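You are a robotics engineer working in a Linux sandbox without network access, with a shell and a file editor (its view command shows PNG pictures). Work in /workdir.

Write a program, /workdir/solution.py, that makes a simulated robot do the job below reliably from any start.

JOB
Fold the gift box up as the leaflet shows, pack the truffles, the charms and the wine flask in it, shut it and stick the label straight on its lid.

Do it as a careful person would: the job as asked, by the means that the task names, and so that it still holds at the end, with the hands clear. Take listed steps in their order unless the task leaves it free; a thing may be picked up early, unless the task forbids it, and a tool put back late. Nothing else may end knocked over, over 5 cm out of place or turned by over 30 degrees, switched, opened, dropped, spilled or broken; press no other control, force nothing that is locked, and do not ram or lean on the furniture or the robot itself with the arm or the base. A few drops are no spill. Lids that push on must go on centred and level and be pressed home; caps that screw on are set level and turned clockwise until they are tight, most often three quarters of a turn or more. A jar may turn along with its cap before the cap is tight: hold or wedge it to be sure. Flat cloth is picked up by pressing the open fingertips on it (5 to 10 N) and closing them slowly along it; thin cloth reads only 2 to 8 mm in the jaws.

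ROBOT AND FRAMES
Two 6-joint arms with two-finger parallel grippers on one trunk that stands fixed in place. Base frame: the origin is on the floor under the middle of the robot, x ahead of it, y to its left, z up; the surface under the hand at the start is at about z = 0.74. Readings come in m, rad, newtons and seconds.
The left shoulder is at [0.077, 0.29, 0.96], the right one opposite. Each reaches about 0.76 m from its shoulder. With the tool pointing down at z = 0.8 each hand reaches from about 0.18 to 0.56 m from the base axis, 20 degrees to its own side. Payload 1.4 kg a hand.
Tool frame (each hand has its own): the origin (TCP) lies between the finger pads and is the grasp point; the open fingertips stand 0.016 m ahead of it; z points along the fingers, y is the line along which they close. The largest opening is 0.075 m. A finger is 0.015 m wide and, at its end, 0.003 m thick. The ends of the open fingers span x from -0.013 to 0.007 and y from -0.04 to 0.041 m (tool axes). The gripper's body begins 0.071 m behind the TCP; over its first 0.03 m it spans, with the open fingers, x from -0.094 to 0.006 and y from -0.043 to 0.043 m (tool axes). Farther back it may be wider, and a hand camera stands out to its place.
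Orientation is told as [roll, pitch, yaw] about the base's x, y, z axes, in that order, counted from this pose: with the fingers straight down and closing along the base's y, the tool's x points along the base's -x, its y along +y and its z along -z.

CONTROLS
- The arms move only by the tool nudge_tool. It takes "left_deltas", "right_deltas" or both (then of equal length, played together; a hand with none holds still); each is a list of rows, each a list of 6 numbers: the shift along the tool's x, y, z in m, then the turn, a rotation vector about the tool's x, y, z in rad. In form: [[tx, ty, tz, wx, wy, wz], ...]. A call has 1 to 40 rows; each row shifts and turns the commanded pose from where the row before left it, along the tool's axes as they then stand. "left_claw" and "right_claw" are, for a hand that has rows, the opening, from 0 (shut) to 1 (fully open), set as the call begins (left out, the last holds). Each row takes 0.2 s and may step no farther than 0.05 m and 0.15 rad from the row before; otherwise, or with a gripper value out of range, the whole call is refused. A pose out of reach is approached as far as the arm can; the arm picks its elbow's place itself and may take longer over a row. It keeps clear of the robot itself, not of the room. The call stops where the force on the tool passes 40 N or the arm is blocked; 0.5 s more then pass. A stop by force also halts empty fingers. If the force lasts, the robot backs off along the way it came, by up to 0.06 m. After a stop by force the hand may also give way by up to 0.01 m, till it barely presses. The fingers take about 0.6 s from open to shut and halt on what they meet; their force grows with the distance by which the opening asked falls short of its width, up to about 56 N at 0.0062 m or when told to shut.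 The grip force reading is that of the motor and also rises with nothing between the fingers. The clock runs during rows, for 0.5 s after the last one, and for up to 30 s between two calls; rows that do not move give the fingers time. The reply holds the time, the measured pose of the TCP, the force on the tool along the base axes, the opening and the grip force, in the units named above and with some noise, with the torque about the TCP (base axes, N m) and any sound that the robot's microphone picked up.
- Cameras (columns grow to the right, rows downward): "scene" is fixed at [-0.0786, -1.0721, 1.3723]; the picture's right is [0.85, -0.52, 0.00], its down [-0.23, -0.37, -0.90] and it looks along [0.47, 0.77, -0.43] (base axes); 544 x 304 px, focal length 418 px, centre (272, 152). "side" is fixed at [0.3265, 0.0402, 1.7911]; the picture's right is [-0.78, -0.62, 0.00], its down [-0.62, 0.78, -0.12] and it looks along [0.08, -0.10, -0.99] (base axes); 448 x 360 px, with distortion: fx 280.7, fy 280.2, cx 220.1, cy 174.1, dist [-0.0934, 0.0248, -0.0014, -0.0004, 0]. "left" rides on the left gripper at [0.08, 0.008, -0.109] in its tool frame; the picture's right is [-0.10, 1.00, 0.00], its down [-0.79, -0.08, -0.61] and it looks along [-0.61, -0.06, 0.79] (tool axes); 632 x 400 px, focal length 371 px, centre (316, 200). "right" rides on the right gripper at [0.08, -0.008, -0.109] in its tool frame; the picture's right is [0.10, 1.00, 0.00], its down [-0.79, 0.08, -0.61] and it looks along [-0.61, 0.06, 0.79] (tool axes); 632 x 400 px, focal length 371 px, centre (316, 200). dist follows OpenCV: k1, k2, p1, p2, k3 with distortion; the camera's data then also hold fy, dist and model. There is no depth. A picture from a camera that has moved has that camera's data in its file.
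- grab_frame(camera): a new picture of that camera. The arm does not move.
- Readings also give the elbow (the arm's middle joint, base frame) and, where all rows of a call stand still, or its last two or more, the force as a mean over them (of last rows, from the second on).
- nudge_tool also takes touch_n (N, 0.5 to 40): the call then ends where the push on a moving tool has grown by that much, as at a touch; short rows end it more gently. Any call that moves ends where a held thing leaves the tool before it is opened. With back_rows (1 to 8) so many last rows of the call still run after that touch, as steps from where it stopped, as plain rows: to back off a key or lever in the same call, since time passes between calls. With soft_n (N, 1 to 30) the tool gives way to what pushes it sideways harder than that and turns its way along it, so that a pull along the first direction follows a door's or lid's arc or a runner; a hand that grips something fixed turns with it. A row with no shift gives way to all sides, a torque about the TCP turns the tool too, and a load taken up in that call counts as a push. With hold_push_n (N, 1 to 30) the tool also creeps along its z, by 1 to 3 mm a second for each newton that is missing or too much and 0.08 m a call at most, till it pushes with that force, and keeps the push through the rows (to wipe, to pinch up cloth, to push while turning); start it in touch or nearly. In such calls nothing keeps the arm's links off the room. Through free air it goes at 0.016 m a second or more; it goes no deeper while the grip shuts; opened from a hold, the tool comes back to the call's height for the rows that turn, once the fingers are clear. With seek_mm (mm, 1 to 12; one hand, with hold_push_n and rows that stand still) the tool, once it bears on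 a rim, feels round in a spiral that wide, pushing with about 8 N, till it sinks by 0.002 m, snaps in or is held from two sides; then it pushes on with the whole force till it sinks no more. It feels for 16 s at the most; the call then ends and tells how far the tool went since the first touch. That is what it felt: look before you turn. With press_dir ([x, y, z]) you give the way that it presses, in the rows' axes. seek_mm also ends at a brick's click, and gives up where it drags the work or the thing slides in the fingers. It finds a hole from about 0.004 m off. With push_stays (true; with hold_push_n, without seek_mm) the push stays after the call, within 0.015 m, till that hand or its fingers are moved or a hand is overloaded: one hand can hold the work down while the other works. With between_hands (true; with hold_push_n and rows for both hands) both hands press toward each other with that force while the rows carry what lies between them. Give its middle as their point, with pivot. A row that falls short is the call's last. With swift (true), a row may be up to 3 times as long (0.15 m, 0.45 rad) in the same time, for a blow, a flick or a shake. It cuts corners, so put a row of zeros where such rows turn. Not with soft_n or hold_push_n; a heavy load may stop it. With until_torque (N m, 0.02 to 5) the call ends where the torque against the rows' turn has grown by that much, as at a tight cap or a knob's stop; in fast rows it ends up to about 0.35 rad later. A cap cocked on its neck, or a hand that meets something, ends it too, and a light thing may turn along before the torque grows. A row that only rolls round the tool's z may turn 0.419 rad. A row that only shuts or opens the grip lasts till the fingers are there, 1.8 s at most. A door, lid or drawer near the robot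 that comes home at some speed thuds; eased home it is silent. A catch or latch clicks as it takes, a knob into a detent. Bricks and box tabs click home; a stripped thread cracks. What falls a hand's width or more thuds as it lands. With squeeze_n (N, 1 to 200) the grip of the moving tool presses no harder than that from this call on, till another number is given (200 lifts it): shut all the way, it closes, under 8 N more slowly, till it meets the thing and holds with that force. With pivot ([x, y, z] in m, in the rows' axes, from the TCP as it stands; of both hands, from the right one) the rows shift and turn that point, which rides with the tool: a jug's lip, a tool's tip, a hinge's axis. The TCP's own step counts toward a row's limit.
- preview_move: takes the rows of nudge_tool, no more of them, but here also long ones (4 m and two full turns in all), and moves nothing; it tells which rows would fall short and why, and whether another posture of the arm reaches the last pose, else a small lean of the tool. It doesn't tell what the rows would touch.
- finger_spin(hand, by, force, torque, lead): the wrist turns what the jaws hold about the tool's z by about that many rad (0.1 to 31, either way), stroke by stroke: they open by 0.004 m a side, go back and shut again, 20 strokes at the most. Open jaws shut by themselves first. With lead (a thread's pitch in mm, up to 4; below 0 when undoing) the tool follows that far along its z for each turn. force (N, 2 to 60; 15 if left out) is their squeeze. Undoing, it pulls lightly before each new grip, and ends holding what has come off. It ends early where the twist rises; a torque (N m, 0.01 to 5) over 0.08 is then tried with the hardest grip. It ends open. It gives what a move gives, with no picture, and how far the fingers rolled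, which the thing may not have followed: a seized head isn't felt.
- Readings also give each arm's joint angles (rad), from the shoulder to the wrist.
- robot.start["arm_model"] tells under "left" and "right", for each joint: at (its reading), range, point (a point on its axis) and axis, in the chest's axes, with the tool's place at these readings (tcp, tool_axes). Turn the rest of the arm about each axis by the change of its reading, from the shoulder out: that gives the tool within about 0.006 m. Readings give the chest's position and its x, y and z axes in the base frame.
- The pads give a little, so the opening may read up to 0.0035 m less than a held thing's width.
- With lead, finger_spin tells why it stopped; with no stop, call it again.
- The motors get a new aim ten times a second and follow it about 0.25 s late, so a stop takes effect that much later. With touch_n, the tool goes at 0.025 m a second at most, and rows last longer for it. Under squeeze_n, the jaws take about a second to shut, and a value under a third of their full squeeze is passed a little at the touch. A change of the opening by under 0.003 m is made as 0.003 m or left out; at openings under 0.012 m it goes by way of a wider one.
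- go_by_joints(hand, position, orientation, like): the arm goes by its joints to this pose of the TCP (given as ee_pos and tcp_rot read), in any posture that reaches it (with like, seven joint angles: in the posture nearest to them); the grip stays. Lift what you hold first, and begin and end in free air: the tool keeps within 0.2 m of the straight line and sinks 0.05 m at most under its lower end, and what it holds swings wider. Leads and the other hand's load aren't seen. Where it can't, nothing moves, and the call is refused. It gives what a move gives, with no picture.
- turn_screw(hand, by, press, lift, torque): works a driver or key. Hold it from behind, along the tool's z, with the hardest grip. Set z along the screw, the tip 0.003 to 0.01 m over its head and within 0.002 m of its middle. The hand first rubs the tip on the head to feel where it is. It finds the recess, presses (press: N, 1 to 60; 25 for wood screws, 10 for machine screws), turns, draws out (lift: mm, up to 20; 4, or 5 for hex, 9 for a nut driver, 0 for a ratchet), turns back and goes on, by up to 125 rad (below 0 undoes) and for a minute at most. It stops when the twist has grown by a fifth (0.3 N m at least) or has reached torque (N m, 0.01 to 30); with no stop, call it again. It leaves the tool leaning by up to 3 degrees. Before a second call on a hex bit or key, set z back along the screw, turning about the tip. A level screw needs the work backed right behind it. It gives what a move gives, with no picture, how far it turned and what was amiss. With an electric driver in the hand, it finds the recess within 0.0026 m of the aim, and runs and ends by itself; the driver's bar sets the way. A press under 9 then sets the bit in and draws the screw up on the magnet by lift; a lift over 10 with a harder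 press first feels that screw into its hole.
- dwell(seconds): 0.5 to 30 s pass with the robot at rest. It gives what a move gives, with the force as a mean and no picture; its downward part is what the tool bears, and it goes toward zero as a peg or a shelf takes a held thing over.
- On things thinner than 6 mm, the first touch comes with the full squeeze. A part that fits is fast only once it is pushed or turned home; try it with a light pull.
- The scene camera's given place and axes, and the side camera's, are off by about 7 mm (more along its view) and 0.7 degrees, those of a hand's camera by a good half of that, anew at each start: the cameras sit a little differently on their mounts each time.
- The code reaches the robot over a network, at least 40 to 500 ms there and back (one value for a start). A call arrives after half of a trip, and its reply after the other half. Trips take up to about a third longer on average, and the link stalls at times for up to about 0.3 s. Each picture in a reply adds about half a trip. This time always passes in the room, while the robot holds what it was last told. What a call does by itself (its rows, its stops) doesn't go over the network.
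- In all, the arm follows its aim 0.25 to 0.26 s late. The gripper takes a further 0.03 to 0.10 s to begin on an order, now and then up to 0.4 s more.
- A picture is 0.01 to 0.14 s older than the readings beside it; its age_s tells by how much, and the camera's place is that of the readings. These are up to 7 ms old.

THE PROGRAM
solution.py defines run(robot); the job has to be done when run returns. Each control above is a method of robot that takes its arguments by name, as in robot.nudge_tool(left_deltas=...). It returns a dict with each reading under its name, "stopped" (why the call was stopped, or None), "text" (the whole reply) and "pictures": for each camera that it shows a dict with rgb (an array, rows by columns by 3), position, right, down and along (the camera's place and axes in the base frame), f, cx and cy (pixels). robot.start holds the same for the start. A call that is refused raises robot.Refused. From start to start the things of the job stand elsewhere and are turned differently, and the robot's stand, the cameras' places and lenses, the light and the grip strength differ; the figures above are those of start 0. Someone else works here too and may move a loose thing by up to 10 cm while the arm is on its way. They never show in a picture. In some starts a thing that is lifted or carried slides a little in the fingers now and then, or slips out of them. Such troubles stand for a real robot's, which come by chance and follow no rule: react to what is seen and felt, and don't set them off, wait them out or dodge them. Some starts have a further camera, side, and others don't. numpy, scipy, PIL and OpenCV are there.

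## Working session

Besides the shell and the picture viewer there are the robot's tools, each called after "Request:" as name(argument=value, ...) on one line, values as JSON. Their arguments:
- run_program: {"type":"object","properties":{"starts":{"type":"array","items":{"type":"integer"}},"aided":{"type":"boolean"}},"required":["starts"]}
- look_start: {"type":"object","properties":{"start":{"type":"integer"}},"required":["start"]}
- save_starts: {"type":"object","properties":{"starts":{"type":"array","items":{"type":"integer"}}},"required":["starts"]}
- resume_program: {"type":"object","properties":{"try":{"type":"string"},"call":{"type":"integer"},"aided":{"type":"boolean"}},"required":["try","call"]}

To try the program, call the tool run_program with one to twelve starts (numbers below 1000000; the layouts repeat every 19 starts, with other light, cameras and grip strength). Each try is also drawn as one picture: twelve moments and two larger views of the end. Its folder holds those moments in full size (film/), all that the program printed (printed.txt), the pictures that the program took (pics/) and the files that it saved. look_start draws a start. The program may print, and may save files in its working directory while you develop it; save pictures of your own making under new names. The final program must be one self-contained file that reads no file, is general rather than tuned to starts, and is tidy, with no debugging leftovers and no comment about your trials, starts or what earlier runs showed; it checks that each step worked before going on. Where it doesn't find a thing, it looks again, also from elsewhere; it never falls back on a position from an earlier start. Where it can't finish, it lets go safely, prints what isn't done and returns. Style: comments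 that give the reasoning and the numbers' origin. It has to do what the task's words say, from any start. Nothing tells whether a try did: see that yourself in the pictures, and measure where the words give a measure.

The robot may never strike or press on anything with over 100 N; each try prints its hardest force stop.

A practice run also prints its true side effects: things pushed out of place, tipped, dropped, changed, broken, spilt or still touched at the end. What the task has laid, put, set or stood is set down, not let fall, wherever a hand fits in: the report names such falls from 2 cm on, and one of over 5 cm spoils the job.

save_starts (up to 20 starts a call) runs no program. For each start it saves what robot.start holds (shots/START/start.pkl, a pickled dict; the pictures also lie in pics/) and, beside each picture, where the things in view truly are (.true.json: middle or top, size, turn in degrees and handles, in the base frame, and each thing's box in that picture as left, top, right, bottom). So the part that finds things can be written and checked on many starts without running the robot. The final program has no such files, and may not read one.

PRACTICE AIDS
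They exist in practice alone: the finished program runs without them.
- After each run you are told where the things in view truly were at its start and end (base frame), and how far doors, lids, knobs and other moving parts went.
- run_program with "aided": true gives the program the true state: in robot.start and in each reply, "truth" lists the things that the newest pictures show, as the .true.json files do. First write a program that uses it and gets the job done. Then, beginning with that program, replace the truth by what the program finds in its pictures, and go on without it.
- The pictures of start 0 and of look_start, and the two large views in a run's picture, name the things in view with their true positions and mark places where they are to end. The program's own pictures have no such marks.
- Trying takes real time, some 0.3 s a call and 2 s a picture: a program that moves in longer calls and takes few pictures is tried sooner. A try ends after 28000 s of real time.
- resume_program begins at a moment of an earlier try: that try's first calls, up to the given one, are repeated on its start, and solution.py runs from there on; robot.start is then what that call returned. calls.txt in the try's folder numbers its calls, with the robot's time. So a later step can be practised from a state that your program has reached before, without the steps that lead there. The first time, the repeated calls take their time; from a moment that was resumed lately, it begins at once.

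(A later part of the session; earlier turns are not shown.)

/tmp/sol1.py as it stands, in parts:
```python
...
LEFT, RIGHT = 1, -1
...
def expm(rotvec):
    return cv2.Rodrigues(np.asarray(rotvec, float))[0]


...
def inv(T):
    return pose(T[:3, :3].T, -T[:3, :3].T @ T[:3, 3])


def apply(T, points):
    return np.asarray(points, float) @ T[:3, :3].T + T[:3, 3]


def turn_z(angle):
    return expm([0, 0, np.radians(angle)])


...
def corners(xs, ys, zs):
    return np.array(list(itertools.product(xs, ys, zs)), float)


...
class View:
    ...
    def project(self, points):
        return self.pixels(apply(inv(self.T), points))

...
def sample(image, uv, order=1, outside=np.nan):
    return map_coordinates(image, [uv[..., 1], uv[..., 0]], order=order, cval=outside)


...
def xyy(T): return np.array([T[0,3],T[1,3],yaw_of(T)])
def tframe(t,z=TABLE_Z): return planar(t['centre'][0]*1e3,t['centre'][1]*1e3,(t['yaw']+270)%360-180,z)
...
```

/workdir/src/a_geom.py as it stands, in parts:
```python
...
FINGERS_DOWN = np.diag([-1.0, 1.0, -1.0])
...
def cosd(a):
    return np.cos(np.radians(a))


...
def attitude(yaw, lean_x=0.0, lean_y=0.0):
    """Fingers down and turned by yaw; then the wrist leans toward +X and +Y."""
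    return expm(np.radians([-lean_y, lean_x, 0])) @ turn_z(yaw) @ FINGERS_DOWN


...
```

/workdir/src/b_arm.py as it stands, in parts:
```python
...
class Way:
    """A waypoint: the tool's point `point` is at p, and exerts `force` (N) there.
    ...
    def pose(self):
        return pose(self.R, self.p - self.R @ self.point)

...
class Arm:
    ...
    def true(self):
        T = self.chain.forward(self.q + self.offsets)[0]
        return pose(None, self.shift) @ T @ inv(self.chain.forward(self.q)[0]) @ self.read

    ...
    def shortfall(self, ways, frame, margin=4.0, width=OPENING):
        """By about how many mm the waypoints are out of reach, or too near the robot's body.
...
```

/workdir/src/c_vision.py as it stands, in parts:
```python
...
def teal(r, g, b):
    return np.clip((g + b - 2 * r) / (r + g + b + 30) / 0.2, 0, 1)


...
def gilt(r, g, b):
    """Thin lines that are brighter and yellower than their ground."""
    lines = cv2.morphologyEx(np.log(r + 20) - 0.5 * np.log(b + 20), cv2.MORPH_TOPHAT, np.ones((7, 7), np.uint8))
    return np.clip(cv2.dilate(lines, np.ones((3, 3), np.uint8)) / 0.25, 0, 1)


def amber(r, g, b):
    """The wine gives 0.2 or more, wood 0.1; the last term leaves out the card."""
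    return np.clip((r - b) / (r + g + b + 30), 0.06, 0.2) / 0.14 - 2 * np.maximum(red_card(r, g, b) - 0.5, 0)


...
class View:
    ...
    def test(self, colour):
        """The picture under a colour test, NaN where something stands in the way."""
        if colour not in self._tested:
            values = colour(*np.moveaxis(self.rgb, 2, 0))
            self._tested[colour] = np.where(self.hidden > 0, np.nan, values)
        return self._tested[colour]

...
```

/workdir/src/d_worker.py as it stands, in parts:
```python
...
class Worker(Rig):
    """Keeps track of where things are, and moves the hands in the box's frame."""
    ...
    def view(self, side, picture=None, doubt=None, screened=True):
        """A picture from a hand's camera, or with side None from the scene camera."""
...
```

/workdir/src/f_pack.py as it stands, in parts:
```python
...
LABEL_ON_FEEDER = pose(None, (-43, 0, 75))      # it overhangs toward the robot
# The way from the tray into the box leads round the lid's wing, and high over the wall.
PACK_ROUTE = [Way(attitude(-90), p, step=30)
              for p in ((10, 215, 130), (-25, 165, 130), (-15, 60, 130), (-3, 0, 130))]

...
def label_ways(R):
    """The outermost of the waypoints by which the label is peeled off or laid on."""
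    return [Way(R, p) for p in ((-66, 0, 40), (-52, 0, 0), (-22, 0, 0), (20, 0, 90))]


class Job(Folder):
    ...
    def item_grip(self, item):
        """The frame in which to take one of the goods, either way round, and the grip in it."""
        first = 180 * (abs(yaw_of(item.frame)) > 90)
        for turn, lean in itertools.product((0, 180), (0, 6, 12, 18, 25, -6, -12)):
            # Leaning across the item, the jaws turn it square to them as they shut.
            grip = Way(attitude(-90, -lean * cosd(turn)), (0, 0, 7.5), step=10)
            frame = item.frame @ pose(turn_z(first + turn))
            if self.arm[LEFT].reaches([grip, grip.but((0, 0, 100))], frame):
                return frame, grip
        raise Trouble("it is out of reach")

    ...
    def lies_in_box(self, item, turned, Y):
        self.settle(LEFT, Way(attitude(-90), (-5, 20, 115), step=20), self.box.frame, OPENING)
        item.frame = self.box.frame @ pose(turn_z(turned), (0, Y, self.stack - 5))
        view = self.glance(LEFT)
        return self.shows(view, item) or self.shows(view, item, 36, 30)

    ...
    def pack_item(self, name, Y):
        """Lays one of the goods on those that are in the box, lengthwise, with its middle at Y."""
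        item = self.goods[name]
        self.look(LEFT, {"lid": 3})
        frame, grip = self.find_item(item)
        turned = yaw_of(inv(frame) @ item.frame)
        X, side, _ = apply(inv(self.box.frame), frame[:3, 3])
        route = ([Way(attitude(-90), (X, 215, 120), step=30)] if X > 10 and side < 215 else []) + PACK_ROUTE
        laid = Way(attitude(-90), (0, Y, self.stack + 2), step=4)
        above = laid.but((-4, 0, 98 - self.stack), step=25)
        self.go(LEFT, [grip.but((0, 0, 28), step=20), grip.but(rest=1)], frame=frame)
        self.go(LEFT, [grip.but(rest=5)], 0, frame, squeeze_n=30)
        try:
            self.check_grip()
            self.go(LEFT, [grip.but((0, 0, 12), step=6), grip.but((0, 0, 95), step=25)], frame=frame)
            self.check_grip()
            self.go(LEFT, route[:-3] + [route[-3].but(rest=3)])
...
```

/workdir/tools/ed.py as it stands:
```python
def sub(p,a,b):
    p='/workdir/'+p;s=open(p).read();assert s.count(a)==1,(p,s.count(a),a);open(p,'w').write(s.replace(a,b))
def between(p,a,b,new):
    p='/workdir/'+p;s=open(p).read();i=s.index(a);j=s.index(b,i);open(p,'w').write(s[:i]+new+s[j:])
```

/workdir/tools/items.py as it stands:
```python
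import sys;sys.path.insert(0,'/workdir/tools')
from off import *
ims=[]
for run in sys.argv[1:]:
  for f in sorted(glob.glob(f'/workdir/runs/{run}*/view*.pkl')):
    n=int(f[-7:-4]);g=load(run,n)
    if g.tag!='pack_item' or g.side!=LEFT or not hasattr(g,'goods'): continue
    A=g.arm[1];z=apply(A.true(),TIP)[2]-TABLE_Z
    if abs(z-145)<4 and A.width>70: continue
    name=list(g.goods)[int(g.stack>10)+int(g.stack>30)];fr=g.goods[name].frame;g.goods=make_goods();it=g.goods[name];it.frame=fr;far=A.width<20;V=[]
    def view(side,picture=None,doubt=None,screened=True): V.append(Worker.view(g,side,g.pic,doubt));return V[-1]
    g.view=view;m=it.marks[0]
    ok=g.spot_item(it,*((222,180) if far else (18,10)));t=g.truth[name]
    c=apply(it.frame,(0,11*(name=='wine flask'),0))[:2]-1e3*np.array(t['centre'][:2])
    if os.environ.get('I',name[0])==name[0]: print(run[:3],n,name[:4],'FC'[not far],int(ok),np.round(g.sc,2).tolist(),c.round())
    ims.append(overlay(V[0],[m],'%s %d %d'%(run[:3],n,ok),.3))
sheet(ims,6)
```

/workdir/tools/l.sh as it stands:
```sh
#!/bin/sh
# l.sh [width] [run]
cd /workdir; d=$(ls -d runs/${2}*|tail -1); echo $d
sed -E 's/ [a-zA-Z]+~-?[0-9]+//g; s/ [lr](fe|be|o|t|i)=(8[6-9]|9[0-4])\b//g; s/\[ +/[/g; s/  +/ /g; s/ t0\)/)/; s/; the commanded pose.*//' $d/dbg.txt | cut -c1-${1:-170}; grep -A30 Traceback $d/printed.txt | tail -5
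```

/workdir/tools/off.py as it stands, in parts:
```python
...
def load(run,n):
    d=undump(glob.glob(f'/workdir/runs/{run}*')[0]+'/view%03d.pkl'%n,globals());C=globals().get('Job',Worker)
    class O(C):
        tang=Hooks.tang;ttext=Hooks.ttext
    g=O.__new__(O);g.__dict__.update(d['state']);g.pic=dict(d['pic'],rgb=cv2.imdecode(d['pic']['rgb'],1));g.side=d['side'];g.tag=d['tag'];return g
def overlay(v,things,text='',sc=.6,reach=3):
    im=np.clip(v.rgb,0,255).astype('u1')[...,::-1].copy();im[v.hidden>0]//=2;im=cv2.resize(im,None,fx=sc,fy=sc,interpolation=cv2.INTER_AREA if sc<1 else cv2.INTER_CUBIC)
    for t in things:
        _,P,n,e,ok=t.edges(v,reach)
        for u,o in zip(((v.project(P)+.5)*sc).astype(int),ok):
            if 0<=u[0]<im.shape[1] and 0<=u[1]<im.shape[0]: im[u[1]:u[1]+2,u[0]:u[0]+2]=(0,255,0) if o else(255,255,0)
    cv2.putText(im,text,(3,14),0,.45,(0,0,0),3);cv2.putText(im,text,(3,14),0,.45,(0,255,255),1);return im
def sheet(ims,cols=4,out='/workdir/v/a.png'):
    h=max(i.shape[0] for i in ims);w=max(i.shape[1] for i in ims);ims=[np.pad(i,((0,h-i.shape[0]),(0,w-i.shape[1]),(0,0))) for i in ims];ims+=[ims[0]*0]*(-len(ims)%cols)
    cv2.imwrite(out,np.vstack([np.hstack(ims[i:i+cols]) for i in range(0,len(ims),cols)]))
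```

```bash
cd /workdir; I=t python3 tools/items.py 109_start66; python3 - <<'E'
import cv2
im=cv2.imread('/workdir/v/a.png');print(im.shape);cv2.imwrite('/workdir/v/a.png',im[:480])
E
```

```text
109 58 truf F 0 [0.47, 0.67, 34.0] [-15.0 -50.0]
109 59 truf F 0 [0.17, 0.44, 26.0] [-63.0 -60.0]
109 60 truf F 0 [0.27, 0.52, 11.0] [-7.0 -8.0]
109 61 truf F 0 [0.09, 0.46, 12.0] [81.0 16.0]
109 62 truf F 0 [0.08, 0.24, 10.0] [47.0 34.0]
109 65 truf F 0 [0.1, 0.35, 23.0] [75.0 70.0]
109 66 truf F 0 [0.29, 0.49, 24.0] [-21.0  48.0]
109 67 truf F 0 [0.11, 0.0, 2.0] [35.0  4.0]
109 68 truf F 0 [0.54, 0.82, 28.0] [-9.0 -8.0]
109 69 truf F 0 [0.04, 0.21, 6.0] [ 47.0 136.0]
109 72 truf F 0 [0.04, 0.18, 3.0] [123.0 136.0]
109 73 truf F 0 [0.3, 0.35, 19.0] [-21.0  48.0]
109 74 truf F 0 [0.28, 0.93, 25.0] [-97.0  -7.0]
109 75 truf F 1 [0.82, 1.0, 72.0] [-5.0 15.0]
109 76 truf C 1 [0.62, 1.0, 72.0] [-5.0 14.0]
109 77 truf C 1 [0.53, 1.0, 72.0] [-4.0 12.0]
109 79 truf C 0 [0.0, 0.0, 0.0] [-22.0  -7.0]
(600, 1140, 3)
```

View /workdir/v/a.png

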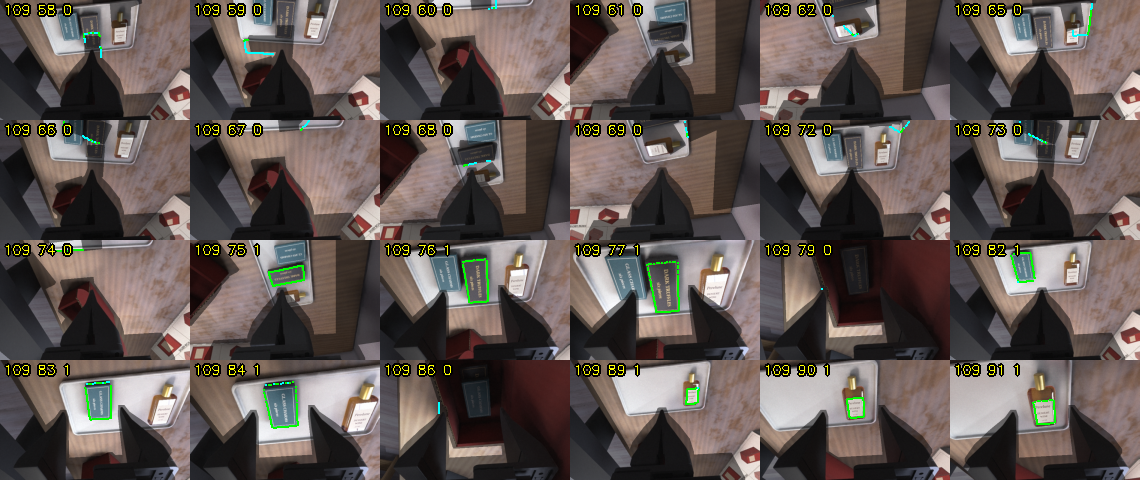

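```bash
cd /workdir; PYTHONPATH=tools python3 - <<'E'
from ed import *
between('src/c_vision.py','def dark(r, g, b):','def amber(r, g, b):','''def gilt(r, g, b):
    """Thin lines that are brighter and yellower than their ground, unless that is teal."""
    lines = cv2.morphologyEx(np.log(r + 20) - 0.5 * np.log(b + 20), cv2.MORPH_TOPHAT, np.ones((7, 7), np.uint8))
    on_teal = cv2.dilate(cv2.blur(teal(r, g, b), (3, 3)), np.ones((5, 5), np.uint8)) > 0.6
    return np.clip(cv2.dilate(lines * ~on_teal, np.ones((3, 3), np.uint8)) / 0.25, 0, 1)


def dark(r, g, b):
    """The truffles' lid is half as bright as the tray at most. So are shadows, but they bear no gilt."""
    value = np.maximum(np.maximum(r, g), b) + 20
    depth = np.clip(1.5 * np.log(np.percentile(value, 97) / value), 0, 1)
    lettered = np.clip(5 * cv2.blur(np.maximum(gilt(r, g, b) - 0.3, 0), (15, 15)), 0, 1)
    return depth * (0.3 + 0.7 * lettered) * (1 - teal(r, g, b))


''')
E
sed -n '/^def teal/,/^def amber/p' src/c_vision.py | head -30
cat > /tmp/a.py <<'E'
import sys;sys.path.insert(0,'/workdir/tools')
from off import *
ims=[]
for run,n in (('109_start66',58),('109_start66',61),('109_start93',58),('109_start80',58),('109_start81',58),('109_start82',58),('109_start78',58),('105_start57',58)):
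    g=load(run,n);v=Worker.view(g,g.side,g.pic)
    c=lambda t:cv2.cvtColor((255*np.nan_to_num(v.test(t))).clip(0,255).astype('u1'),cv2.COLOR_GRAY2BGR)
    ims+=[cv2.resize(i[:220,150:500],None,fx=.55,fy=.55,interpolation=cv2.INTER_AREA) for i in(v.rgb.astype('u1')[...,::-1],c(gilt),c(dark))]
sheet(ims,6)
E
python3 /tmp/a.py
```

```text
def teal(r, g, b):
    return np.clip((g + b - 2 * r) / (r + g + b + 30) / 0.2, 0, 1)


def gilt(r, g, b):
    """Thin lines that are brighter and yellower than their ground, unless that is teal."""
    lines = cv2.morphologyEx(np.log(r + 20) - 0.5 * np.log(b + 20), cv2.MORPH_TOPHAT, np.ones((7, 7), np.uint8))
    on_teal = cv2.dilate(cv2.blur(teal(r, g, b), (3, 3)), np.ones((5, 5), np.uint8)) > 0.6
    return np.clip(cv2.dilate(lines * ~on_teal, np.ones((3, 3), np.uint8)) / 0.25, 0, 1)


def dark(r, g, b):
    """The truffles' lid is half as bright as the tray at most. So are shadows, but they bear no gilt."""
    value = np.maximum(np.maximum(r, g), b) + 20
    depth = np.clip(1.5 * np.log(np.percentile(value, 97) / value), 0, 1)
    lettered = np.clip(5 * cv2.blur(np.maximum(gilt(r, g, b) - 0.3, 0), (15, 15)), 0, 1)
    return depth * (0.3 + 0.7 * lettered) * (1 - teal(r, g, b))


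def amber(r, g, b):
```

View /workdir/v/a.png

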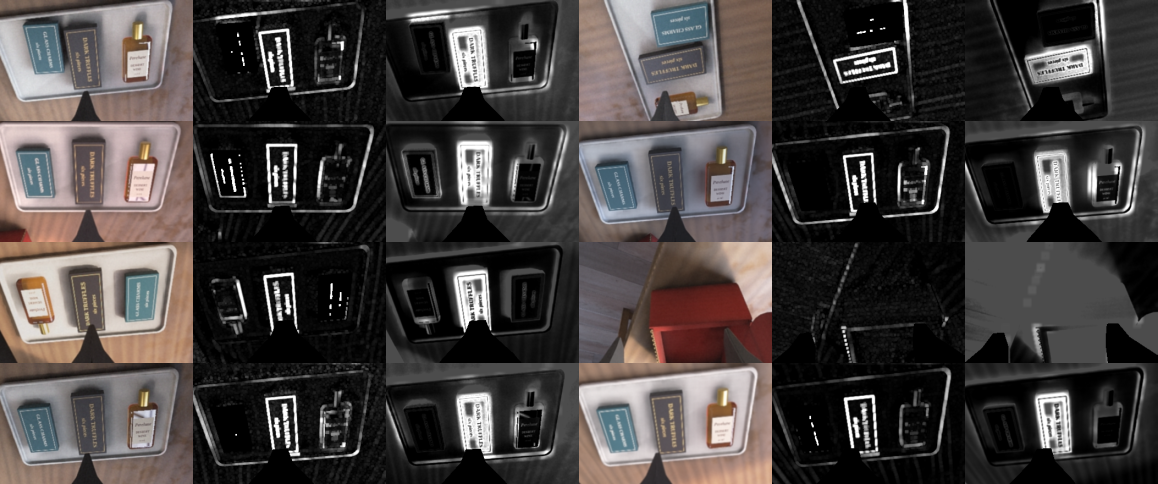

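```bash
cd /workdir; cat > /tmp/a.py <<'E'
import sys;sys.path.insert(0,'/workdir/tools')
from off import *
for d in sorted(glob.glob('/workdir/runs/10[0-9]*')):
  out=[]
  for f in sorted(glob.glob(d+'/view*.pkl'))[40:]:
    n=int(f[-7:-4]);g=load(os.path.basename(d),n)
    if g.tag!='pack_item' or g.side!=LEFT or g.stack>10: continue
    v=Worker.view(g,g.side,g.pic);o=[]
    for k in('truffles','charms'):
        t=g.truth[k];F=tframe(t);P=apply(F@pose(turn_z(90)),corners((-10,0,10),(-20,-10,0,10,20),[22]))
        o.append(np.nanmedian(sample(teal(*np.moveaxis(v.rgb,2,0)),v.project(P))))
    out.append(np.round(o,2).tolist())
    if len(out)>3:break
  if out: print(d[-12:],out)
E
python3 /tmp/a.py 2>/dev/null; I=t python3 tools/items.py 109_start66 109_start93 109_start80 109_start81 109_start82 109_start78 105_start57 105_start60 | awk '{printf "%s%s", $0, (NR%2?"  |  ":"\n")}' | sed 's/truf //g'
```

```text
/105_start57 [[nan, nan], [0.0, 0.7799999713897705], [0.0, 0.6100000143051147], [0.0, 0.6600000262260437]]
/105_start60 [[nan, nan], [0.0, 0.8299999833106995], [0.0, 0.8700000047683716], [0.0, 0.7900000214576721]]
/105_start68 [[nan, nan], [0.0, 1.0], [0.0, 0.4099999964237213], [0.0, 0.6600000262260437]]
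/109_start66 [[nan, nan], [0.009999999776482582, 0.9800000190734863], [0.029999999329447746, 1.0], [nan, nan]]
/109_start78 [[nan, nan], [0.0, 0.800000011920929], [0.0, 0.6499999761581421], [0.0, 0.7799999713897705]]
/109_start80 [[nan, nan], [0.09000000357627869, 0.9900000095367432], [0.009999999776482582, 0.7900000214576721], [0.0, 0.8700000047683716]]
/109_start81 [[nan, nan], [0.0, 0.6000000238418579], [0.0, 0.3700000047683716], [0.0, 0.41999998688697815]]
/109_start82 [[nan, nan], [0.0, 1.0], [0.0, 0.9300000071525574], [0.0, 0.3700000047683716]]
/109_start93 [[nan, nan], [0.0, 0.4399999976158142], [0.0, 0.4699999988079071], [0.0, 0.44999998807907104]]
109 58 F 1 [0.8, 1.0, 63.0] [-6.0 17.0]  |  109 59 F 1 [0.75, 1.0, 61.0] [-5.0 17.0]
109 60 F 0 [0.24, 0.55, 11.0] [-7.0 -8.0]  |  109 61 F 1 [0.85, 1.0, 72.0] [-5.0 16.0]
109 62 F 0 [0.02, 0.0, 0.0] [-25.0  22.0]  |  109 65 F 1 [0.76, 1.0, 64.0] [-7.0 17.0]
109 66 F 1 [0.74, 1.0, 60.0] [-5.0 18.0]  |  109 67 F 0 [0.19, 0.58, 7.0] [ 41.0 -14.0]
109 68 F 1 [0.89, 1.0, 72.0] [-5.0 16.0]  |  109 69 F 0 [0.1, 0.0, 2.0] [-43.0 -56.0]
109 72 F 1 [0.75, 0.97, 62.0] [-7.0 17.0]  |  109 73 F 1 [0.72, 1.0, 60.0] [-5.0 17.0]
109 74 F 0 [0.22, 0.62, 8.0] [ 17.0 -13.0]  |  109 75 F 1 [0.83, 1.0, 72.0] [-5.0 15.0]
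109 76 C 1 [0.62, 1.0, 72.0] [-5.0 14.0]  |  109 77 C 1 [0.53, 1.0, 72.0] [-4.0 12.0]
109 79 C 0 [0.0, 0.0, 0.0] [-22.0  -7.0]  |  109 58 F 1 [0.73, 1.0, 64.0] [-3.0  7.0]
109 59 C 0 [0.42, 0.65, 52.0] [-85.0 -11.0]  |  109 60 C 0 [0.39, 0.51, 46.0] [-80.0 -27.0]
109 64 F 1 [0.7, 1.0, 65.0] [-6.0 11.0]  |  109 65 C 0 [0.42, 0.64, 47.0] [-89.0  -8.0]
109 66 C 0 [0.41, 0.54, 41.0] [-80.0 -28.0]  |  109 68 C 0 [0.0, 0.0, 0.0] [-111.0 -297.0]
109 58 F 1 [0.82, 0.97, 59.0] [-6.0 -4.0]  |  109 59 C 1 [0.65, 0.79, 57.0] [ -8.0 -21.0]
109 60 C 1 [0.56, 0.82, 61.0] [ -6.0 -11.0]  |  109 62 C 0 [0.0, 0.0, 0.0] [-23.0 -28.0]
109 58 F 1 [0.75, 1.0, 61.0] [-1.0  4.0]  |  109 59 C 1 [0.9, 1.0, 72.0] [-1.0 -1.0]
109 60 C 1 [0.75, 1.0, 72.0] [-1.0 -2.0]  |  109 62 C 0 [0.0, 0.0, 0.0] [-21.0 -19.0]
109 60 F 1 [0.87, 0.98, 62.0] [ 13.0 -10.0]  |  109 61 C 1 [0.88, 1.0, 72.0] [ 15.0 -10.0]
109 62 C 1 [0.88, 1.0, 72.0] [ 16.0 -12.0]  |  109 64 C 0 [0.0, 0.0, 0.0] [-12.0 -25.0]
109 58 F 1 [0.61, 0.97, 61.0] [-1.0  3.0]  |  109 59 C 1 [0.7, 1.0, 72.0] [-0.0  0.0]
109 60 C 1 [0.7, 1.0, 72.0] [ 0.0 -1.0]  |  109 62 C 0 [0.0, 0.0, 0.0] [-19.0 -21.0]
105 58 F 1 [0.74, 0.98, 65.0] [-2.0  6.0]  |  105 59 C 1 [0.85, 1.0, 72.0] [-2.0  3.0]
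105 60 C 1 [0.8, 1.0, 72.0] [-2.0  1.0]  |  105 62 C 0 [0.0, 0.0, 0.0] [-21.0 -19.0]
105 60 F 1 [0.81, 0.98, 58.0] [1.0 2.0]  |  105 61 C 1 [0.81, 1.0, 72.0] [ 1.0 -1.0]
105 62 C 1 [0.83, 1.0, 72.0] [ 1.0 -3.0]  |  105 64 C 0 [0.0, 0.0, 0.0] [-24.0 -22.0]
```

```bash
cd /workdir; PYTHONPATH=tools python3 - <<'E'
from ed import *
between('src/c_vision.py','def gilt(r, g, b):','def dark(r, g, b):','''def gilt(r, g, b):
    """Thin lines that are brighter and yellower than their ground; the charms' teal lid has one too."""
    lines = cv2.morphologyEx(np.log(r + 20) - 0.5 * np.log(b + 20), cv2.MORPH_TOPHAT, np.ones((7, 7), np.uint8))
    on_teal = cv2.morphologyEx(teal(r, g, b), cv2.MORPH_CLOSE, np.ones((9, 9), np.uint8)) > 0.28
    return np.clip(cv2.dilate(lines * ~on_teal, np.ones((3, 3), np.uint8)) / 0.25, 0, 1)


''')
sub('src/f_pack.py','''# The way from the tray into the box leads round the lid's wing, and high over the wall.
PACK_ROUTE = [Way(attitude(-90), p, step=30)
''','''# Leaning toward its shoulder, the left hand reaches the box farther from the tray.
PACKING = attitude(-90, 0, 12)
# The way from the tray into the box leads round the lid's wing, and high over the wall.
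PACK_ROUTE = [Way(PACKING, p, step=30)
''')
sub('src/f_pack.py',"grip = Way(attitude(-90, -lean * cosd(turn)), (0, 0, 7.5), step=10)","grip = Way(attitude(0, -lean * cosd(turn)) @ FINGERS_DOWN @ PACKING, (0, 0, 8), step=10)")
sub('src/f_pack.py',"Way(attitude(-90), (-5, 20, 115), step=20)","Way(PACKING, (-5, 10, 115), step=20)")
sub('src/f_pack.py',"[Way(attitude(-90), (X, 215, 120), step=30)]","[Way(PACKING, (X, 215, 120), step=30)]")
sub('src/f_pack.py',"laid = Way(attitude(-90), (0, Y, self.stack + 2), step=4)","laid = Way(PACKING, (0, Y, self.stack + 2.5), step=4)")
E
grep -n "^FINGERS_DOWN\|^TIP\|^OPENING\|^TABLE_Z" src/a_geom.py
I=t python3 tools/items.py 109_start66 109_start93 109_start80 109_start81  | awk '{printf "%s%s", $0, (NR%2?"  |  ":"\n")}' | sed 's/truf //g' | tail -11
cat > /tmp/a.py <<'E'
import sys;sys.path.insert(0,'/workdir/tools')
from off import *
ims=[]
for run,ns in (('109_start66',(112,114,115)),('109_start80',(101,103,104,105,107))):
  for n in ns:
    g=load(run,n);v=Worker.view(g,g.side,g.pic,screened=False)
    ims.append(overlay(v,[g.label],'%s %d %s'%(run[-2:],n,g.tag),.45))
sheet(ims,4)
E
python3 /tmp/a.py
```

```text
17:TABLE_Z = 740.0
18:FINGERS_DOWN = np.diag([-1.0, 1.0, -1.0])
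19:TIP = np.array([0.0, 0.0, 16.0])        # end of the shut fingers, tool frame
20:OPENING = 75.0
109 72 F 1 [0.75, 0.97, 62.0] [-7.0 17.0]  |  109 73 F 1 [0.72, 1.0, 60.0] [-5.0 17.0]
109 74 F 0 [0.22, 0.62, 8.0] [ 17.0 -13.0]  |  109 75 F 1 [0.83, 1.0, 72.0] [-5.0 15.0]
109 76 C 1 [0.62, 1.0, 72.0] [-5.0 14.0]  |  109 77 C 1 [0.53, 1.0, 72.0] [-4.0 12.0]
109 79 C 0 [0.0, 0.0, 0.0] [-22.0  -7.0]  |  109 58 F 1 [0.73, 1.0, 64.0] [-3.0  7.0]
109 59 C 0 [0.15, 0.35, 19.0] [-91.0 -11.0]  |  109 60 C 0 [0.14, 0.42, 29.0] [-80.0 -27.0]
109 64 F 1 [0.7, 1.0, 65.0] [-6.0 11.0]  |  109 65 C 0 [0.14, 0.36, 26.0] [-89.0  -8.0]
109 66 C 0 [0.12, 0.34, 22.0] [-80.0 -46.0]  |  109 68 C 0 [0.0, 0.0, 0.0] [-111.0 -297.0]
109 58 F 1 [0.53, 0.64, 39.0] [-6.0 -4.0]  |  109 59 C 0 [0.45, 0.54, 39.0] [-6.0 -4.0]
109 60 C 0 [0.45, 0.59, 42.0] [-8.0 -9.0]  |  109 62 C 0 [0.0, 0.0, 0.0] [-23.0 -28.0]
109 58 F 1 [0.75, 1.0, 61.0] [-1.0  4.0]  |  109 59 C 1 [0.9, 1.0, 72.0] [-1.0 -1.0]
109 60 C 1 [0.75, 1.0, 72.0] [-1.0 -2.0]  |  109 62 C 0 [0.0, 0.0, 0.0] [-21.0 -19.0]
```

View /workdir/v/a.png

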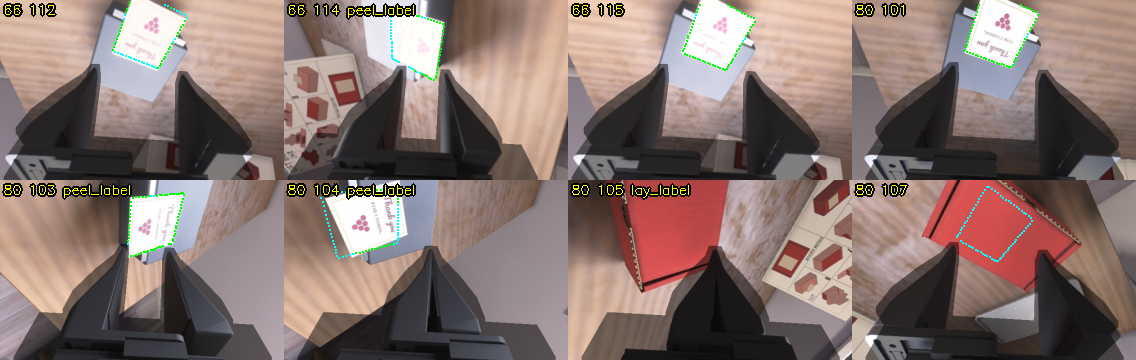

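```bash
cd /workdir; sed -n '384,392p' runs/109_start80/calls.txt | cut -c1-260; tools/l.sh 200 109_start80 | tail -6; cat > /tmp/a.py <<'E'
import sys;sys.path.insert(0,'/workdir/tools')
from off import *
for d,n in (('105_start57',58),('105_start60',60),('109_start66',58),('109_start78',58),('109_start80',58),('109_start80',59),('109_start81',58),('109_start82',60),('109_start93',58),('109_start93',60)):
    g=load(d,n);v=Worker.view(g,g.side,g.pic);o=[]
    r,gg,b=np.moveaxis(v.rgb,2,0);im=(gg-r)/(r+gg+20)
    for k in('truffles','charms'):
        t=g.truth[k];F=tframe(t);P=apply(F@pose(turn_z(90)),corners((-10,-5,0,5,10),(-20,-10,0,10,20),[22]))
        o+=list(np.nanpercentile(sample(im,v.project(P)),(50,90)))
    o.append(np.percentile(im,95))
    print(d,np.round(np.array(o,float),2).tolist())
for n in (101,103,104,105):
    g=load('109_start80',n);t=g.truth['label'];print(n,t['centre'],t['yaw'],t['tilt'],t.get('size'),g.arm[-1].width,g.arm[-1].shift)
E
python3 /tmp/a.py
```

```text
384 844.4 s nudge_tool
385 844.5 s grab_frame
386 848.5 s nudge_tool
387 850.9 s nudge_tool
388 852.7 s nudge_tool
389 858.4 s nudge_tool
390 858.6 s grab_frame
391 861.7 s nudge_tool
392 865.2 s nudge_tool
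SAVED s7 call 376 t=824
 look R v99 q0.99 e(-3.8 -3.8 y-0.0) ri+3 sh [0.8 -2.6 1.5]
 label v102 label e(-8.9 -3.6 y-0.2) sh [0.3 -0.0 -3.7]
858 c383 peel_label | box(334 -72 y16)
874 c390 lay_label | F=89 L=91 T=88 rw=92 box(334 -72 y16)
STOP sticking the label on it isn't seen on the lid
105_start57 [-0.05, -0.03, 0.1, 0.16, -0.01]
105_start60 [-0.03, -0.02, 0.1, 0.14, 0.01]
109_start66 [-0.02, -0.0, 0.13, 0.14, 0.01]
109_start78 [-0.03, -0.0, 0.11, 0.14, 0.01]
109_start80 [-0.01, 0.01, 0.14, 0.15, 0.03]
109_start80 [-0.01, 0.01, 0.09, 0.15, 0.04]
109_start81 [-0.05, -0.04, 0.09, 0.15, -0.01]
109_start82 [-0.02, -0.01, 0.16, 0.21, -0.0]
109_start93 [-0.08, -0.07, 0.05, 0.13, -0.04]
109_start93 [-0.06, -0.05, 0.05, 0.11, -0.01]
101 [0.375, -0.527, 0.815] -105.0 0 [0.07, 0.08, 0.0] 75.0 [ 0.8 -2.6  1.5]
103 [0.375, -0.527, 0.815] -105.0 0 [0.07, 0.08, 0.0] 36.1 [ 0.3 -0.0 -3.7]
104 [0.382, -0.527, 0.815] -95.0 0 [0.07, 0.08, 0.0] 0.0 [ 1.5 -1.0 -3.1]
105 [0.382, -0.527, 0.815] -95.0 0 [0.07, 0.08, 0.0] 0.0 [ 1.5 -1.0 -3.1]
```

```bash
cd /workdir; cat tools/fake.py | cut -c1-220; cat tools/fakeall.sh; cat dev/j1.py dev/k1.py
```

```text
"""kinematic stand-in for the robot: python3 tools/fake.py layout... ; runs solution.py's run()"""
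import sys,os,pickle,json,glob,gc
sys.path.insert(0,'/workdir/tools');import chk
D_='/tmp/fake'+os.environ.get('FD','');os.makedirs(D_,exist_ok=True);os.chdir(D_);exec(open(os.environ.get('SOL','/workdir/solution.py')).read())
HP=[chk.handpts(10*i+5)[::5] for i in range(8)]
XL=open(os.environ.get('SOL','/workdir/solution.py')).read().split('import pickle,sys')[0].count('\n')
class Fake:
    class Refused(Exception): pass
    def __init__(s,k):
        s.start=d=pickle.load(open(f'/workdir/shots/{k}/start.pkl','rb'));s._n=1;s.t=0;s.k=k
        s.T={t['name']:t for f in glob.glob(f'/workdir/shots/{k}/pics/*.true.json') for t in json.load(open(f))['things']};s.T.update({n:t for n,t in json.load(open('/workdir/v/layouts.json'))[str(k)].items() if n not in
        s.arm={h:Arm(h,d) for h in NAME};s.cmd={h:a.read for h,a in s.arm.items()};s.q={h:a.q for h,a in s.arm.items()};s.w={h:75. for h in NAME}
        s.X={h:inv(a.read)@camera_pose(d['pictures'][a.name]) for h,a in s.arm.items()};s.box=Thing(PANELS,red_card,CARD,False);s.box.frame=tframe(s.T['gift box']);s.make();s.row=lambda:None;s.off={h:np.random.RandomStat
    def make(s):
        s.things=[];s.text='';s.g=None;s.bad={};s.places=[]
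        def add(t,f,c): t.frame=f;s.things.append((t,c))
        add(Thing.block((270,150),grey,(0,12)),tframe(s.T['truffles']),(150,150,150))
        L=tframe(s.T['label'],815);add(Thing.block((120,118),grey,(0,75)),L@inv(LABEL_ON_FEEDER),(130,130,130));add(Thing.block((80,70),white,(0,.2)),L,(240,240,240))
        for (n,t),c in zip(make_goods().items(),((50,30,25),(30,140,150),(200,160,40))): add(t,tframe(s.T[n])@pose(turn_z(-90*(n=='wine flask'))),c)
    def audit(s):
        s.na=getattr(s,'na',0)+1
        if s.na%2: return
        g=s.g;C={h:chk.ctl(h,s.cmd[h]) for h in NAME};o=[]
        d=chk.ctld(C[1],C[-1])
        if d<0: o.append(('arms',d))
        for h in NAME:
            if s.miss[h]>1: o.append(('reach'+'LR'[h<0],-s.miss[h]))
            H=apply(s.cmd[h],hand_points(round(s.w[h])));d=min(clearance(H,b) for b in BODY)+(7 if g.__dict__.get('stage')=='lift_front' else -2)
            if d<0: o.append(('shelf'+'LR'[h<0],d))
            E=s.arm[h].chain.forward(s.q[h]+s.off[h])[0];H=apply(E,HP[int(s.w[h]//10)]);H[:,2]+=max(0,740-H[:,2].min())
            d=[546,495,578,570,449,458,454,530,532,486,578,523,532,468,657,458,660,410,615][s.k]+25-H[:,1].max()
            if d<0: o.append(('wall',d))
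            for (t,_),n in zip(s.things[:2],('tray','feeder')):
                L=apply(inv(t.frame),H);d=99 if getattr(g,'stage','')=='x' else np.max(np.c_[np.abs(L[:,:2])-t.outline['body'].max(0)[:2],L[:,2]-t.heights[1]],axis=1).min()-2
                if d<0 and (n,getattr(g,'stage','')) not in(('tray','pack_item'),('feeder','peel_label')): o.append((n+'LR'[h<0],d))
        s.flag(o)
    def flag(s,o):
        for n,d in o:
            k=(getattr(s.g,'stage',''),n)
            if d<s.bad.get(k,(0,))[0]:
                f=sys._getframe();ls=[]
                while f:
                    if f.f_code.co_filename=='<string>' and f.f_code.co_name not in('f','call','_send','<listcomp>','settle','grip','play','both','go','attempt','main','run') and f.f_lineno<XL: ls.append('%s:%d'%(f.f_cod
                    f=f.f_back
                s.bad[k]=(d,'/'.join(ls[:1+(ls[0][:4] in('look','touc','hold','carr','take','aim:','park','let_'))]))
    def reply(s):
        s._n+=1;r=dict(stopped=None,text=s.text,time_s=s.t,truth=s.start['truth'])
        for h,n in NAME.items():
            T=s.arm[h].chain.forward(s.q[h])[0];r.update({n+'_tcp_rot':Rotation.from_matrix(T[:3,:3]@FINGERS_DOWN.T).as_euler('xyz'),n+'_ee_pos':T[:3,3]/1e3,n+'_joint angles':np.insert(s.q[h],2,0),n+'_width':s.w[h]/1e3,n
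        return r
    def nudge_tool(s,**k):
        H=[h for h in NAME if NAME[h]+'_deltas' in k];n=len(k[NAME[H[0]]+'_deltas']);assert 0<n<=40;json.dumps(k)
        for h in NAME:
            if NAME[h]+'_claw' in k: assert h in H;s.w[h]=75*k[NAME[h]+'_claw']
        s.text='heard: click' if k.get('squeeze_n')==16 and len(k.get('left_deltas',k.get('right_deltas')))>5 else ''
        if k.get('squeeze_n')==30: s.w[1]=48
        s.miss={h:0 for h in NAME}
        for i in range(n):
            for h in H:
                r=np.array(k[NAME[h]+'_deltas'][i]);assert np.linalg.norm(r[:3])<=.05 and np.linalg.norm(r[3:])<=.15,r
                s.cmd[h]=s.cmd[h]@pose(expm(r[3:]),r[:3]*1e3);s.q[h],s.miss[h]=s.arm[h].chain.inverse(s.cmd[h],s.q[h])
            s.audit()
        s.t+=.2*n+.7;return s.reply()
    def dwell(s,seconds): s.t+=seconds;return s.reply()
    def preview_move(s,**k): return dict(text='ok')
    def grab_frame(s,camera):
        s._n+=1;p=dict(s.start['pictures'][camera]);T=camera_pose(p);hs=[]
        if camera!='scene':
            h=1 if camera=='left' else -1;E=s.arm[h].chain.forward(s.q[h]+s.off[h])[0];T=E@s.X[h];hs=[apply(E,u) for u in hand_hulls(s.w[h])[:-2]]
            p.update(right=T[:3,0],down=T[:3,1],along=T[:3,2],position=T[:3,3]/1e3)
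        v=View(p,T,(0,0,0),None);v.hide(hs,0);im=np.empty(v.rgb.shape,'u1');im[:]=(190,150,120);
        for t,c in s.things[:1]+s.things[3:]: im[t.cover(v)>0]=c
        if s.g.screens: s.box=copy.copy(s.g.box)
        im[s.box.cover(v)>0]=(225,90,85)
        for t,c in s.things[1:3]: im[t.cover(v)>0]=c
        im[v.hidden>0]=40;p['rgb']=im
        return dict(pictures={camera:p},text='',stopped=None)
CUR=[0];_cm=Arm.command
def cm(a,way):
    r=_cm(a,way);T=pose(None,a.shift)@a.chain.forward(a.q_told)[0];G_=way.pose();s=CUR[0]
    s.flag([('pos'+'LR'[a.side<0],1-np.linalg.norm(T[:3,3]-G_[:3,3])),('rot'+'LR'[a.side<0],1-np.degrees(np.linalg.norm(logm(T[:3,:3].T@G_[:3,:3]))))]);return r
Arm.command=cm
if not os.environ.get('VIS'):
    class V0: pass
    def cal(g):
        r=g.robot;g.box.frame=r.box.frame
        for h,a in g.arm.items(): a.offsets=r.off[h].copy();a.rebase(a.told)
        g.park(1,-1)
    def surv(g): r=g.robot;g.tray.frame,g.feeder.frame=r.things[0][0].frame,r.things[1][0].frame;g.screens=g.feeder.hulls();x=np.vstack(g.box.hulls())[:,0];g.room=[min(x.min(),np.vstack(g.tray.hulls()+g.screens)[:,0].min
    tch=Worker.touch
    def touch(g,s,*a,**k): tch(g,s,*a,**k);g.arm[s].shift[:]=0
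    Worker.touch=touch;Worker.pinches=lambda g,h:g.arm[h].width<14
    pl=Job.peel_label
    def peel(g,R):
        try: pl(g,R)
        except Trouble as t:
            if 'stayed' not in str(t): raise
    Job.peel_label=peel;lo=Job.label_on_lid
    def lol(g):
        g.stage='x';r=lo(g);g.stage='';return r
    Job.label_on_lid=lol
    def view(g,side,*a,**k):
        v=V0();v.T=np.eye(4);v.hide=lambda *a:0;v.pivot=apply(g.arm[side or 1].true(),TIP);G[0]=g;return v
    G=[0];Worker.calibrate=cal;Worker.survey=surv;Hooks.view=view
    def srch(t,*a,**k):
        g=G[0];r=g.robot
        for (u,_),w in zip(r.things,[g.tray,g.feeder,g.label,*g.goods.values()]):
            if w is t and not(t is g.label and g.stage=='x'): t.frame=u.frame.copy()
        return 1
    Thing.edges=lambda *a:[np.ones(60)]*5;Thing.search=srch;Thing.fit=lambda *a,**k:1;Thing.measure=lambda *a:0
    fp=Worker.find_place
    def fp2(g,*a): f=fp(g,*a);g.robot.places.append('%d,%d,%d'%tuple(xyy(f).round()));return f
    Worker.find_place=fp2
if __name__=='__main__':
    Hooks.keep=False
    for k in sys.argv[1:]: r=CUR[0]=Fake(int(k));run(r);print(k,'t=%.0f'%r.t,*r.places,getattr(r.g,'lab',''),'\n    ',' '.join('%s%d@%s'%(a[1],*b) for a,b in r.bad.items() if b[0]<=-1),flush=True)
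#!/bin/sh
cd /workdir; export OMP_NUM_THREADS=1 OPENBLAS_NUM_THREADS=1
(python3 tools/fake.py 0 1 2 3 4 5 6 7 8 > /tmp/f1.txt 2>&1 &  FD=2 python3 tools/fake.py 9 10 11 12 13 14 15 16 17 18 > /tmp/f2.txt 2>&1; wait); cat /tmp/f1.txt /tmp/f2.txt | cut -c1-260

def run(robot):
    g=robot.g=Dev(robot);g.watch=();g.main()

def run(robot):
    g=robot.g=Dev(robot,'105_start68/c305',305);g.watch=('fold_wing','close_lid');job=g
    g.fold_wing(RIGHT)
    job.take_front(RIGHT, front_grip(RIGHT, 42, 46, 48), 14)
    job.let_go(LEFT)
    job.go(LEFT, [Way(wall_grip(LEFT).R, (-62, 110, 110))])
    job.look(LEFT, {"lid": 3})
    job.fold_wing(LEFT);job.fold_tuck();job.let_go(RIGHT);job.park(RIGHT);job.look(LEFT, {"lid": 4, "tuck": 6})
    try: g.close_lid()
    except Trouble as t: print('STOP',str(t)[:60])
```

```bash
cd /workdir; cat > /tmp/a.py <<'E'
import sys;sys.path.insert(0,'/workdir/tools')
from off import *
g=load('109_start80',101);A=g.arm[-1];A.offsets[:]=0
LAY=json.load(open('/workdir/v/layouts.json'))
def Rof(pitch,heading,roll):
    z, x = turn_z(heading)[:, 0], -roll * turn_z(heading)[:, 1]
    return expm([0, np.radians(pitch), 0]) @ np.c_[x, np.cross(z, x), z]
for k in range(19):
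    T={t['name']:t for f in glob.glob(f'/workdir/shots/{k}/pics/*.true.json') for t in json.load(open(f))['things']}
    t=T.get('label') or LAY[str(k)]['label'];F=tframe(t,815)
    o=[]
    for p in (40,46,52,58,64):
        ok=['%d%s'%(h,'+-'[r<0]) for h in (0,12,-12,24,-24) for r in(1,-1) if A.shortfall(label_ways(Rof(p,h,r)),F,4,50)<=0]
        o.append('%d:%s'%(p,','.join(ok[:4])))
    print(k,xyy(F).round().astype(int),*o)
E
python3 /tmp/a.py
```

```text
0 [ 502 -408  -20] 40:0+,0-,12+,12- 46:0+,0-,12+,12- 52:0+,0-,12+,12- 58:0+,0-,12+,12- 64:0+,0-,12+,12-
1 [ 338 -446   26] 40:0-,12-,24- 46:0-,12-,-12-,24- 52:0-,12-,-12-,24- 58:0-,12-,-12-,24- 64:0-,12-,-12-,24-
2 [ 399 -316   16] 40:0-,12-,24- 46:0-,12-,-12-,24- 52:0+,0-,12-,-12+ 58:0+,0-,12-,-12+ 64:0+,0-,12-,-12+
3 [ 331 -458   19] 40:0-,12-,24- 46:0-,12-,-12-,24- 52:0-,12-,-12-,24- 58:0-,12-,-12-,24- 64:0-,12-,-12-,24-
4 [ 375 -527  -15] 40:0+,0-,12-,-12+ 46:0+,0-,12-,-12+ 52:0+,0-,12-,-12+ 58:0+,0-,12-,-12+ 64:0+,0-,12-,-12+
5 [ 369 -493   28] 40:0-,12-,-12-,-24- 46:0-,12-,-12-,-24- 52:0-,12-,-12-,-24- 58:0-,12-,-12-,-24- 64:0-,12-,-12-,-24-
6 [ 477 -393  -28] 40:0+,0-,12+,12- 46:0+,0-,12+,12- 52:0+,0-,12+,12- 58:0+,0-,12+,12- 64:0+,0-,12+,12-
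7 [ 395 -358  -15] 40:-12+,24-,-24+ 46:0+,12-,-12+,24- 52:0+,0-,12+,12- 58:0+,0-,12+,12- 64:0+,0-,12+,12-
8 [ 464 -389  -34] 40:0+,0-,12+,12- 46:0+,0-,12+,12- 52:0+,0-,12+,12- 58:0+,0-,12+,12- 64:0+,0-,12+,12-
9 [ 365 -444  -19] 40:12-,24-,-24+ 46:0-,12-,-12+,24- 52:0+,0-,12+,12- 58:0+,0-,12+,12- 64:0+,0-,12+,12-
10 [ 305 -456    5] 40:0-,12-,24- 46:0-,12-,-12-,24- 52:0-,12-,-12-,24- 58:0-,12-,-12-,24- 64:0-,12-,-12-,24-
11 [ 447 -317  -31] 40:0+,12+,12-,-12+ 46:0+,12+,12-,-12+ 52:0+,12+,-12+,24+ 58:0+,12+,-12+,24+ 64:0+,12+,-12+,24+
12 [ 372 -445   17] 40:0-,12-,-12-,24- 46:0-,12-,-12-,24- 52:0-,12-,-12-,24- 58:0-,12-,-12-,24- 64:0-,12-,-12-,24-
13 [ 386 -453   19] 40:0-,12-,-12-,24- 46:0-,12-,-12-,24- 52:0-,12-,-12-,24- 58:0-,12-,-12-,24- 64:0-,12-,-12-,24-
14 [ 341 -348   30] 40:0-,12-,24- 46:0-,12-,-12-,24- 52:0-,12-,-12-,24- 58:0-,12-,-12-,24- 64:0-,12-,-12-,24-
15 [ 351 -450  -13] 40:0-,12-,24- 46:0-,12-,24- 52:0+,0-,12-,-12+ 58:0+,0-,12-,-12+ 64:0+,0-,12+,12-
16 [ 327 -348   15] 40:24- 46:0-,12-,24- 52:0-,12-,-12-,24- 58:0-,12-,-12-,24- 64:0-,12-,-12-,24-
17 [ 402 -514  -37] 40:0+,0-,12+,12- 46:0+,0-,12+,12- 52:0+,0-,12+,12- 58:0+,0-,12+,12- 64:0+,0-,12+,12-
18 [ 316 -410    8] 40:12-,24- 46:12-,24- 52:0-,12-,24- 58:0-,12-,-12-,24- 64:0-,12-,-12-,24-
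```

```bash
cd /workdir; grep -h "onlid" runs/10*/dbg.txt runs/09*/dbg.txt | cut -c1-80; cat > /tmp/a.py <<'E'
import sys;sys.path.insert(0,'/workdir/tools')
from off import *
ims=[]
for d in ('105_start57','105_start60','109_start78','109_start81','109_start82','109_start80'):
  fs=sorted(glob.glob(f'/workdir/runs/{d}/view*.pkl'))
  for f in fs[-12:]:
    n=int(f[-7:-4]);g=load(d,n)
    if g.tag=='lay_label' and g.side==-1:
        v=Worker.view(g,g.side,g.pic,screened=False);v.hidden[:]=0
        t=g.truth['label'];T=g.arm[-1].true()
        print(d,n,g.lab,apply(inv(T),1e3*np.array(t['centre'])).round(),t['tilt'],t['size'],t['seen'],g.now)
        ims.append(overlay(v,[],'%s %d'%(d[-2:],n),1)[20:260,190:450])
sheet(ims,3)
E
python3 /tmp/a.py
```

```text
    onlid v106 [-12.2   7.5  19.0] true [  3.0 -17.8   0.0]
    onlid v108 [ 5.7 -2.9  0.4] true [  3.0 -17.8   0.0]
    onlid v104 [ 7.9  0.2 -0.4] true [  3.6 -18.5  -1.0]
    onlid v106 [ 6.3  0.3 -0.4] true [  3.6 -18.5  -1.0]
    onlid v103 [14.1  2.2  1.4] true [ 14.0 -18.7   1.0]
    onlid v105 [16.9 -0.0  2.7] true [ 13.6 -18.1   1.0]
    onlid v102 [8.0 1.5 0.5] true [  4.2 -17.9   1.0]
    onlid v104 [6.8 1.3 0.5] true [  4.2 -17.9   1.0]
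    onlid v104 [14.6  1.5 -0.0] true [  7.7 -19.6   0.0]
    onlid v108 [6.3 7.7 0.2] true [  7.7 -19.1  -1.0]
105_start57 103 ([0.0, 0.0], 52, 0, 1) [ 1.0  1.0 45.0] 56 [0.07, 0.08, 0.0] None 840.9
105_start60 101 ([0.0, 0.0], 52, 12, -1) [-5.0 -0.0 45.0] 56 [0.07, 0.08, 0.0] None 797.9
109_start78 100 ([0.0, 0.0], 52, 0, 1) [ 0.0  1.0 52.0] 54 [0.07, 0.08, 0.0] None 812.5
109_start81 99 ([0.0, 0.0], 52, 12, -1) [-7.0 -4.0 43.0] 56 [0.07, 0.08, 0.0] None 949.3
109_start82 101 ([0.0, 0.0], 58, 0, 1) [-7.0  7.0 42.0] 54 [0.07, 0.08, 0.0] None 805.2
109_start80 105 ([0.0, 0.0], 52, 0, -1) [-429.0  -93.0   16.0] 0 [0.07, 0.08, 0.0] None 865.2
```

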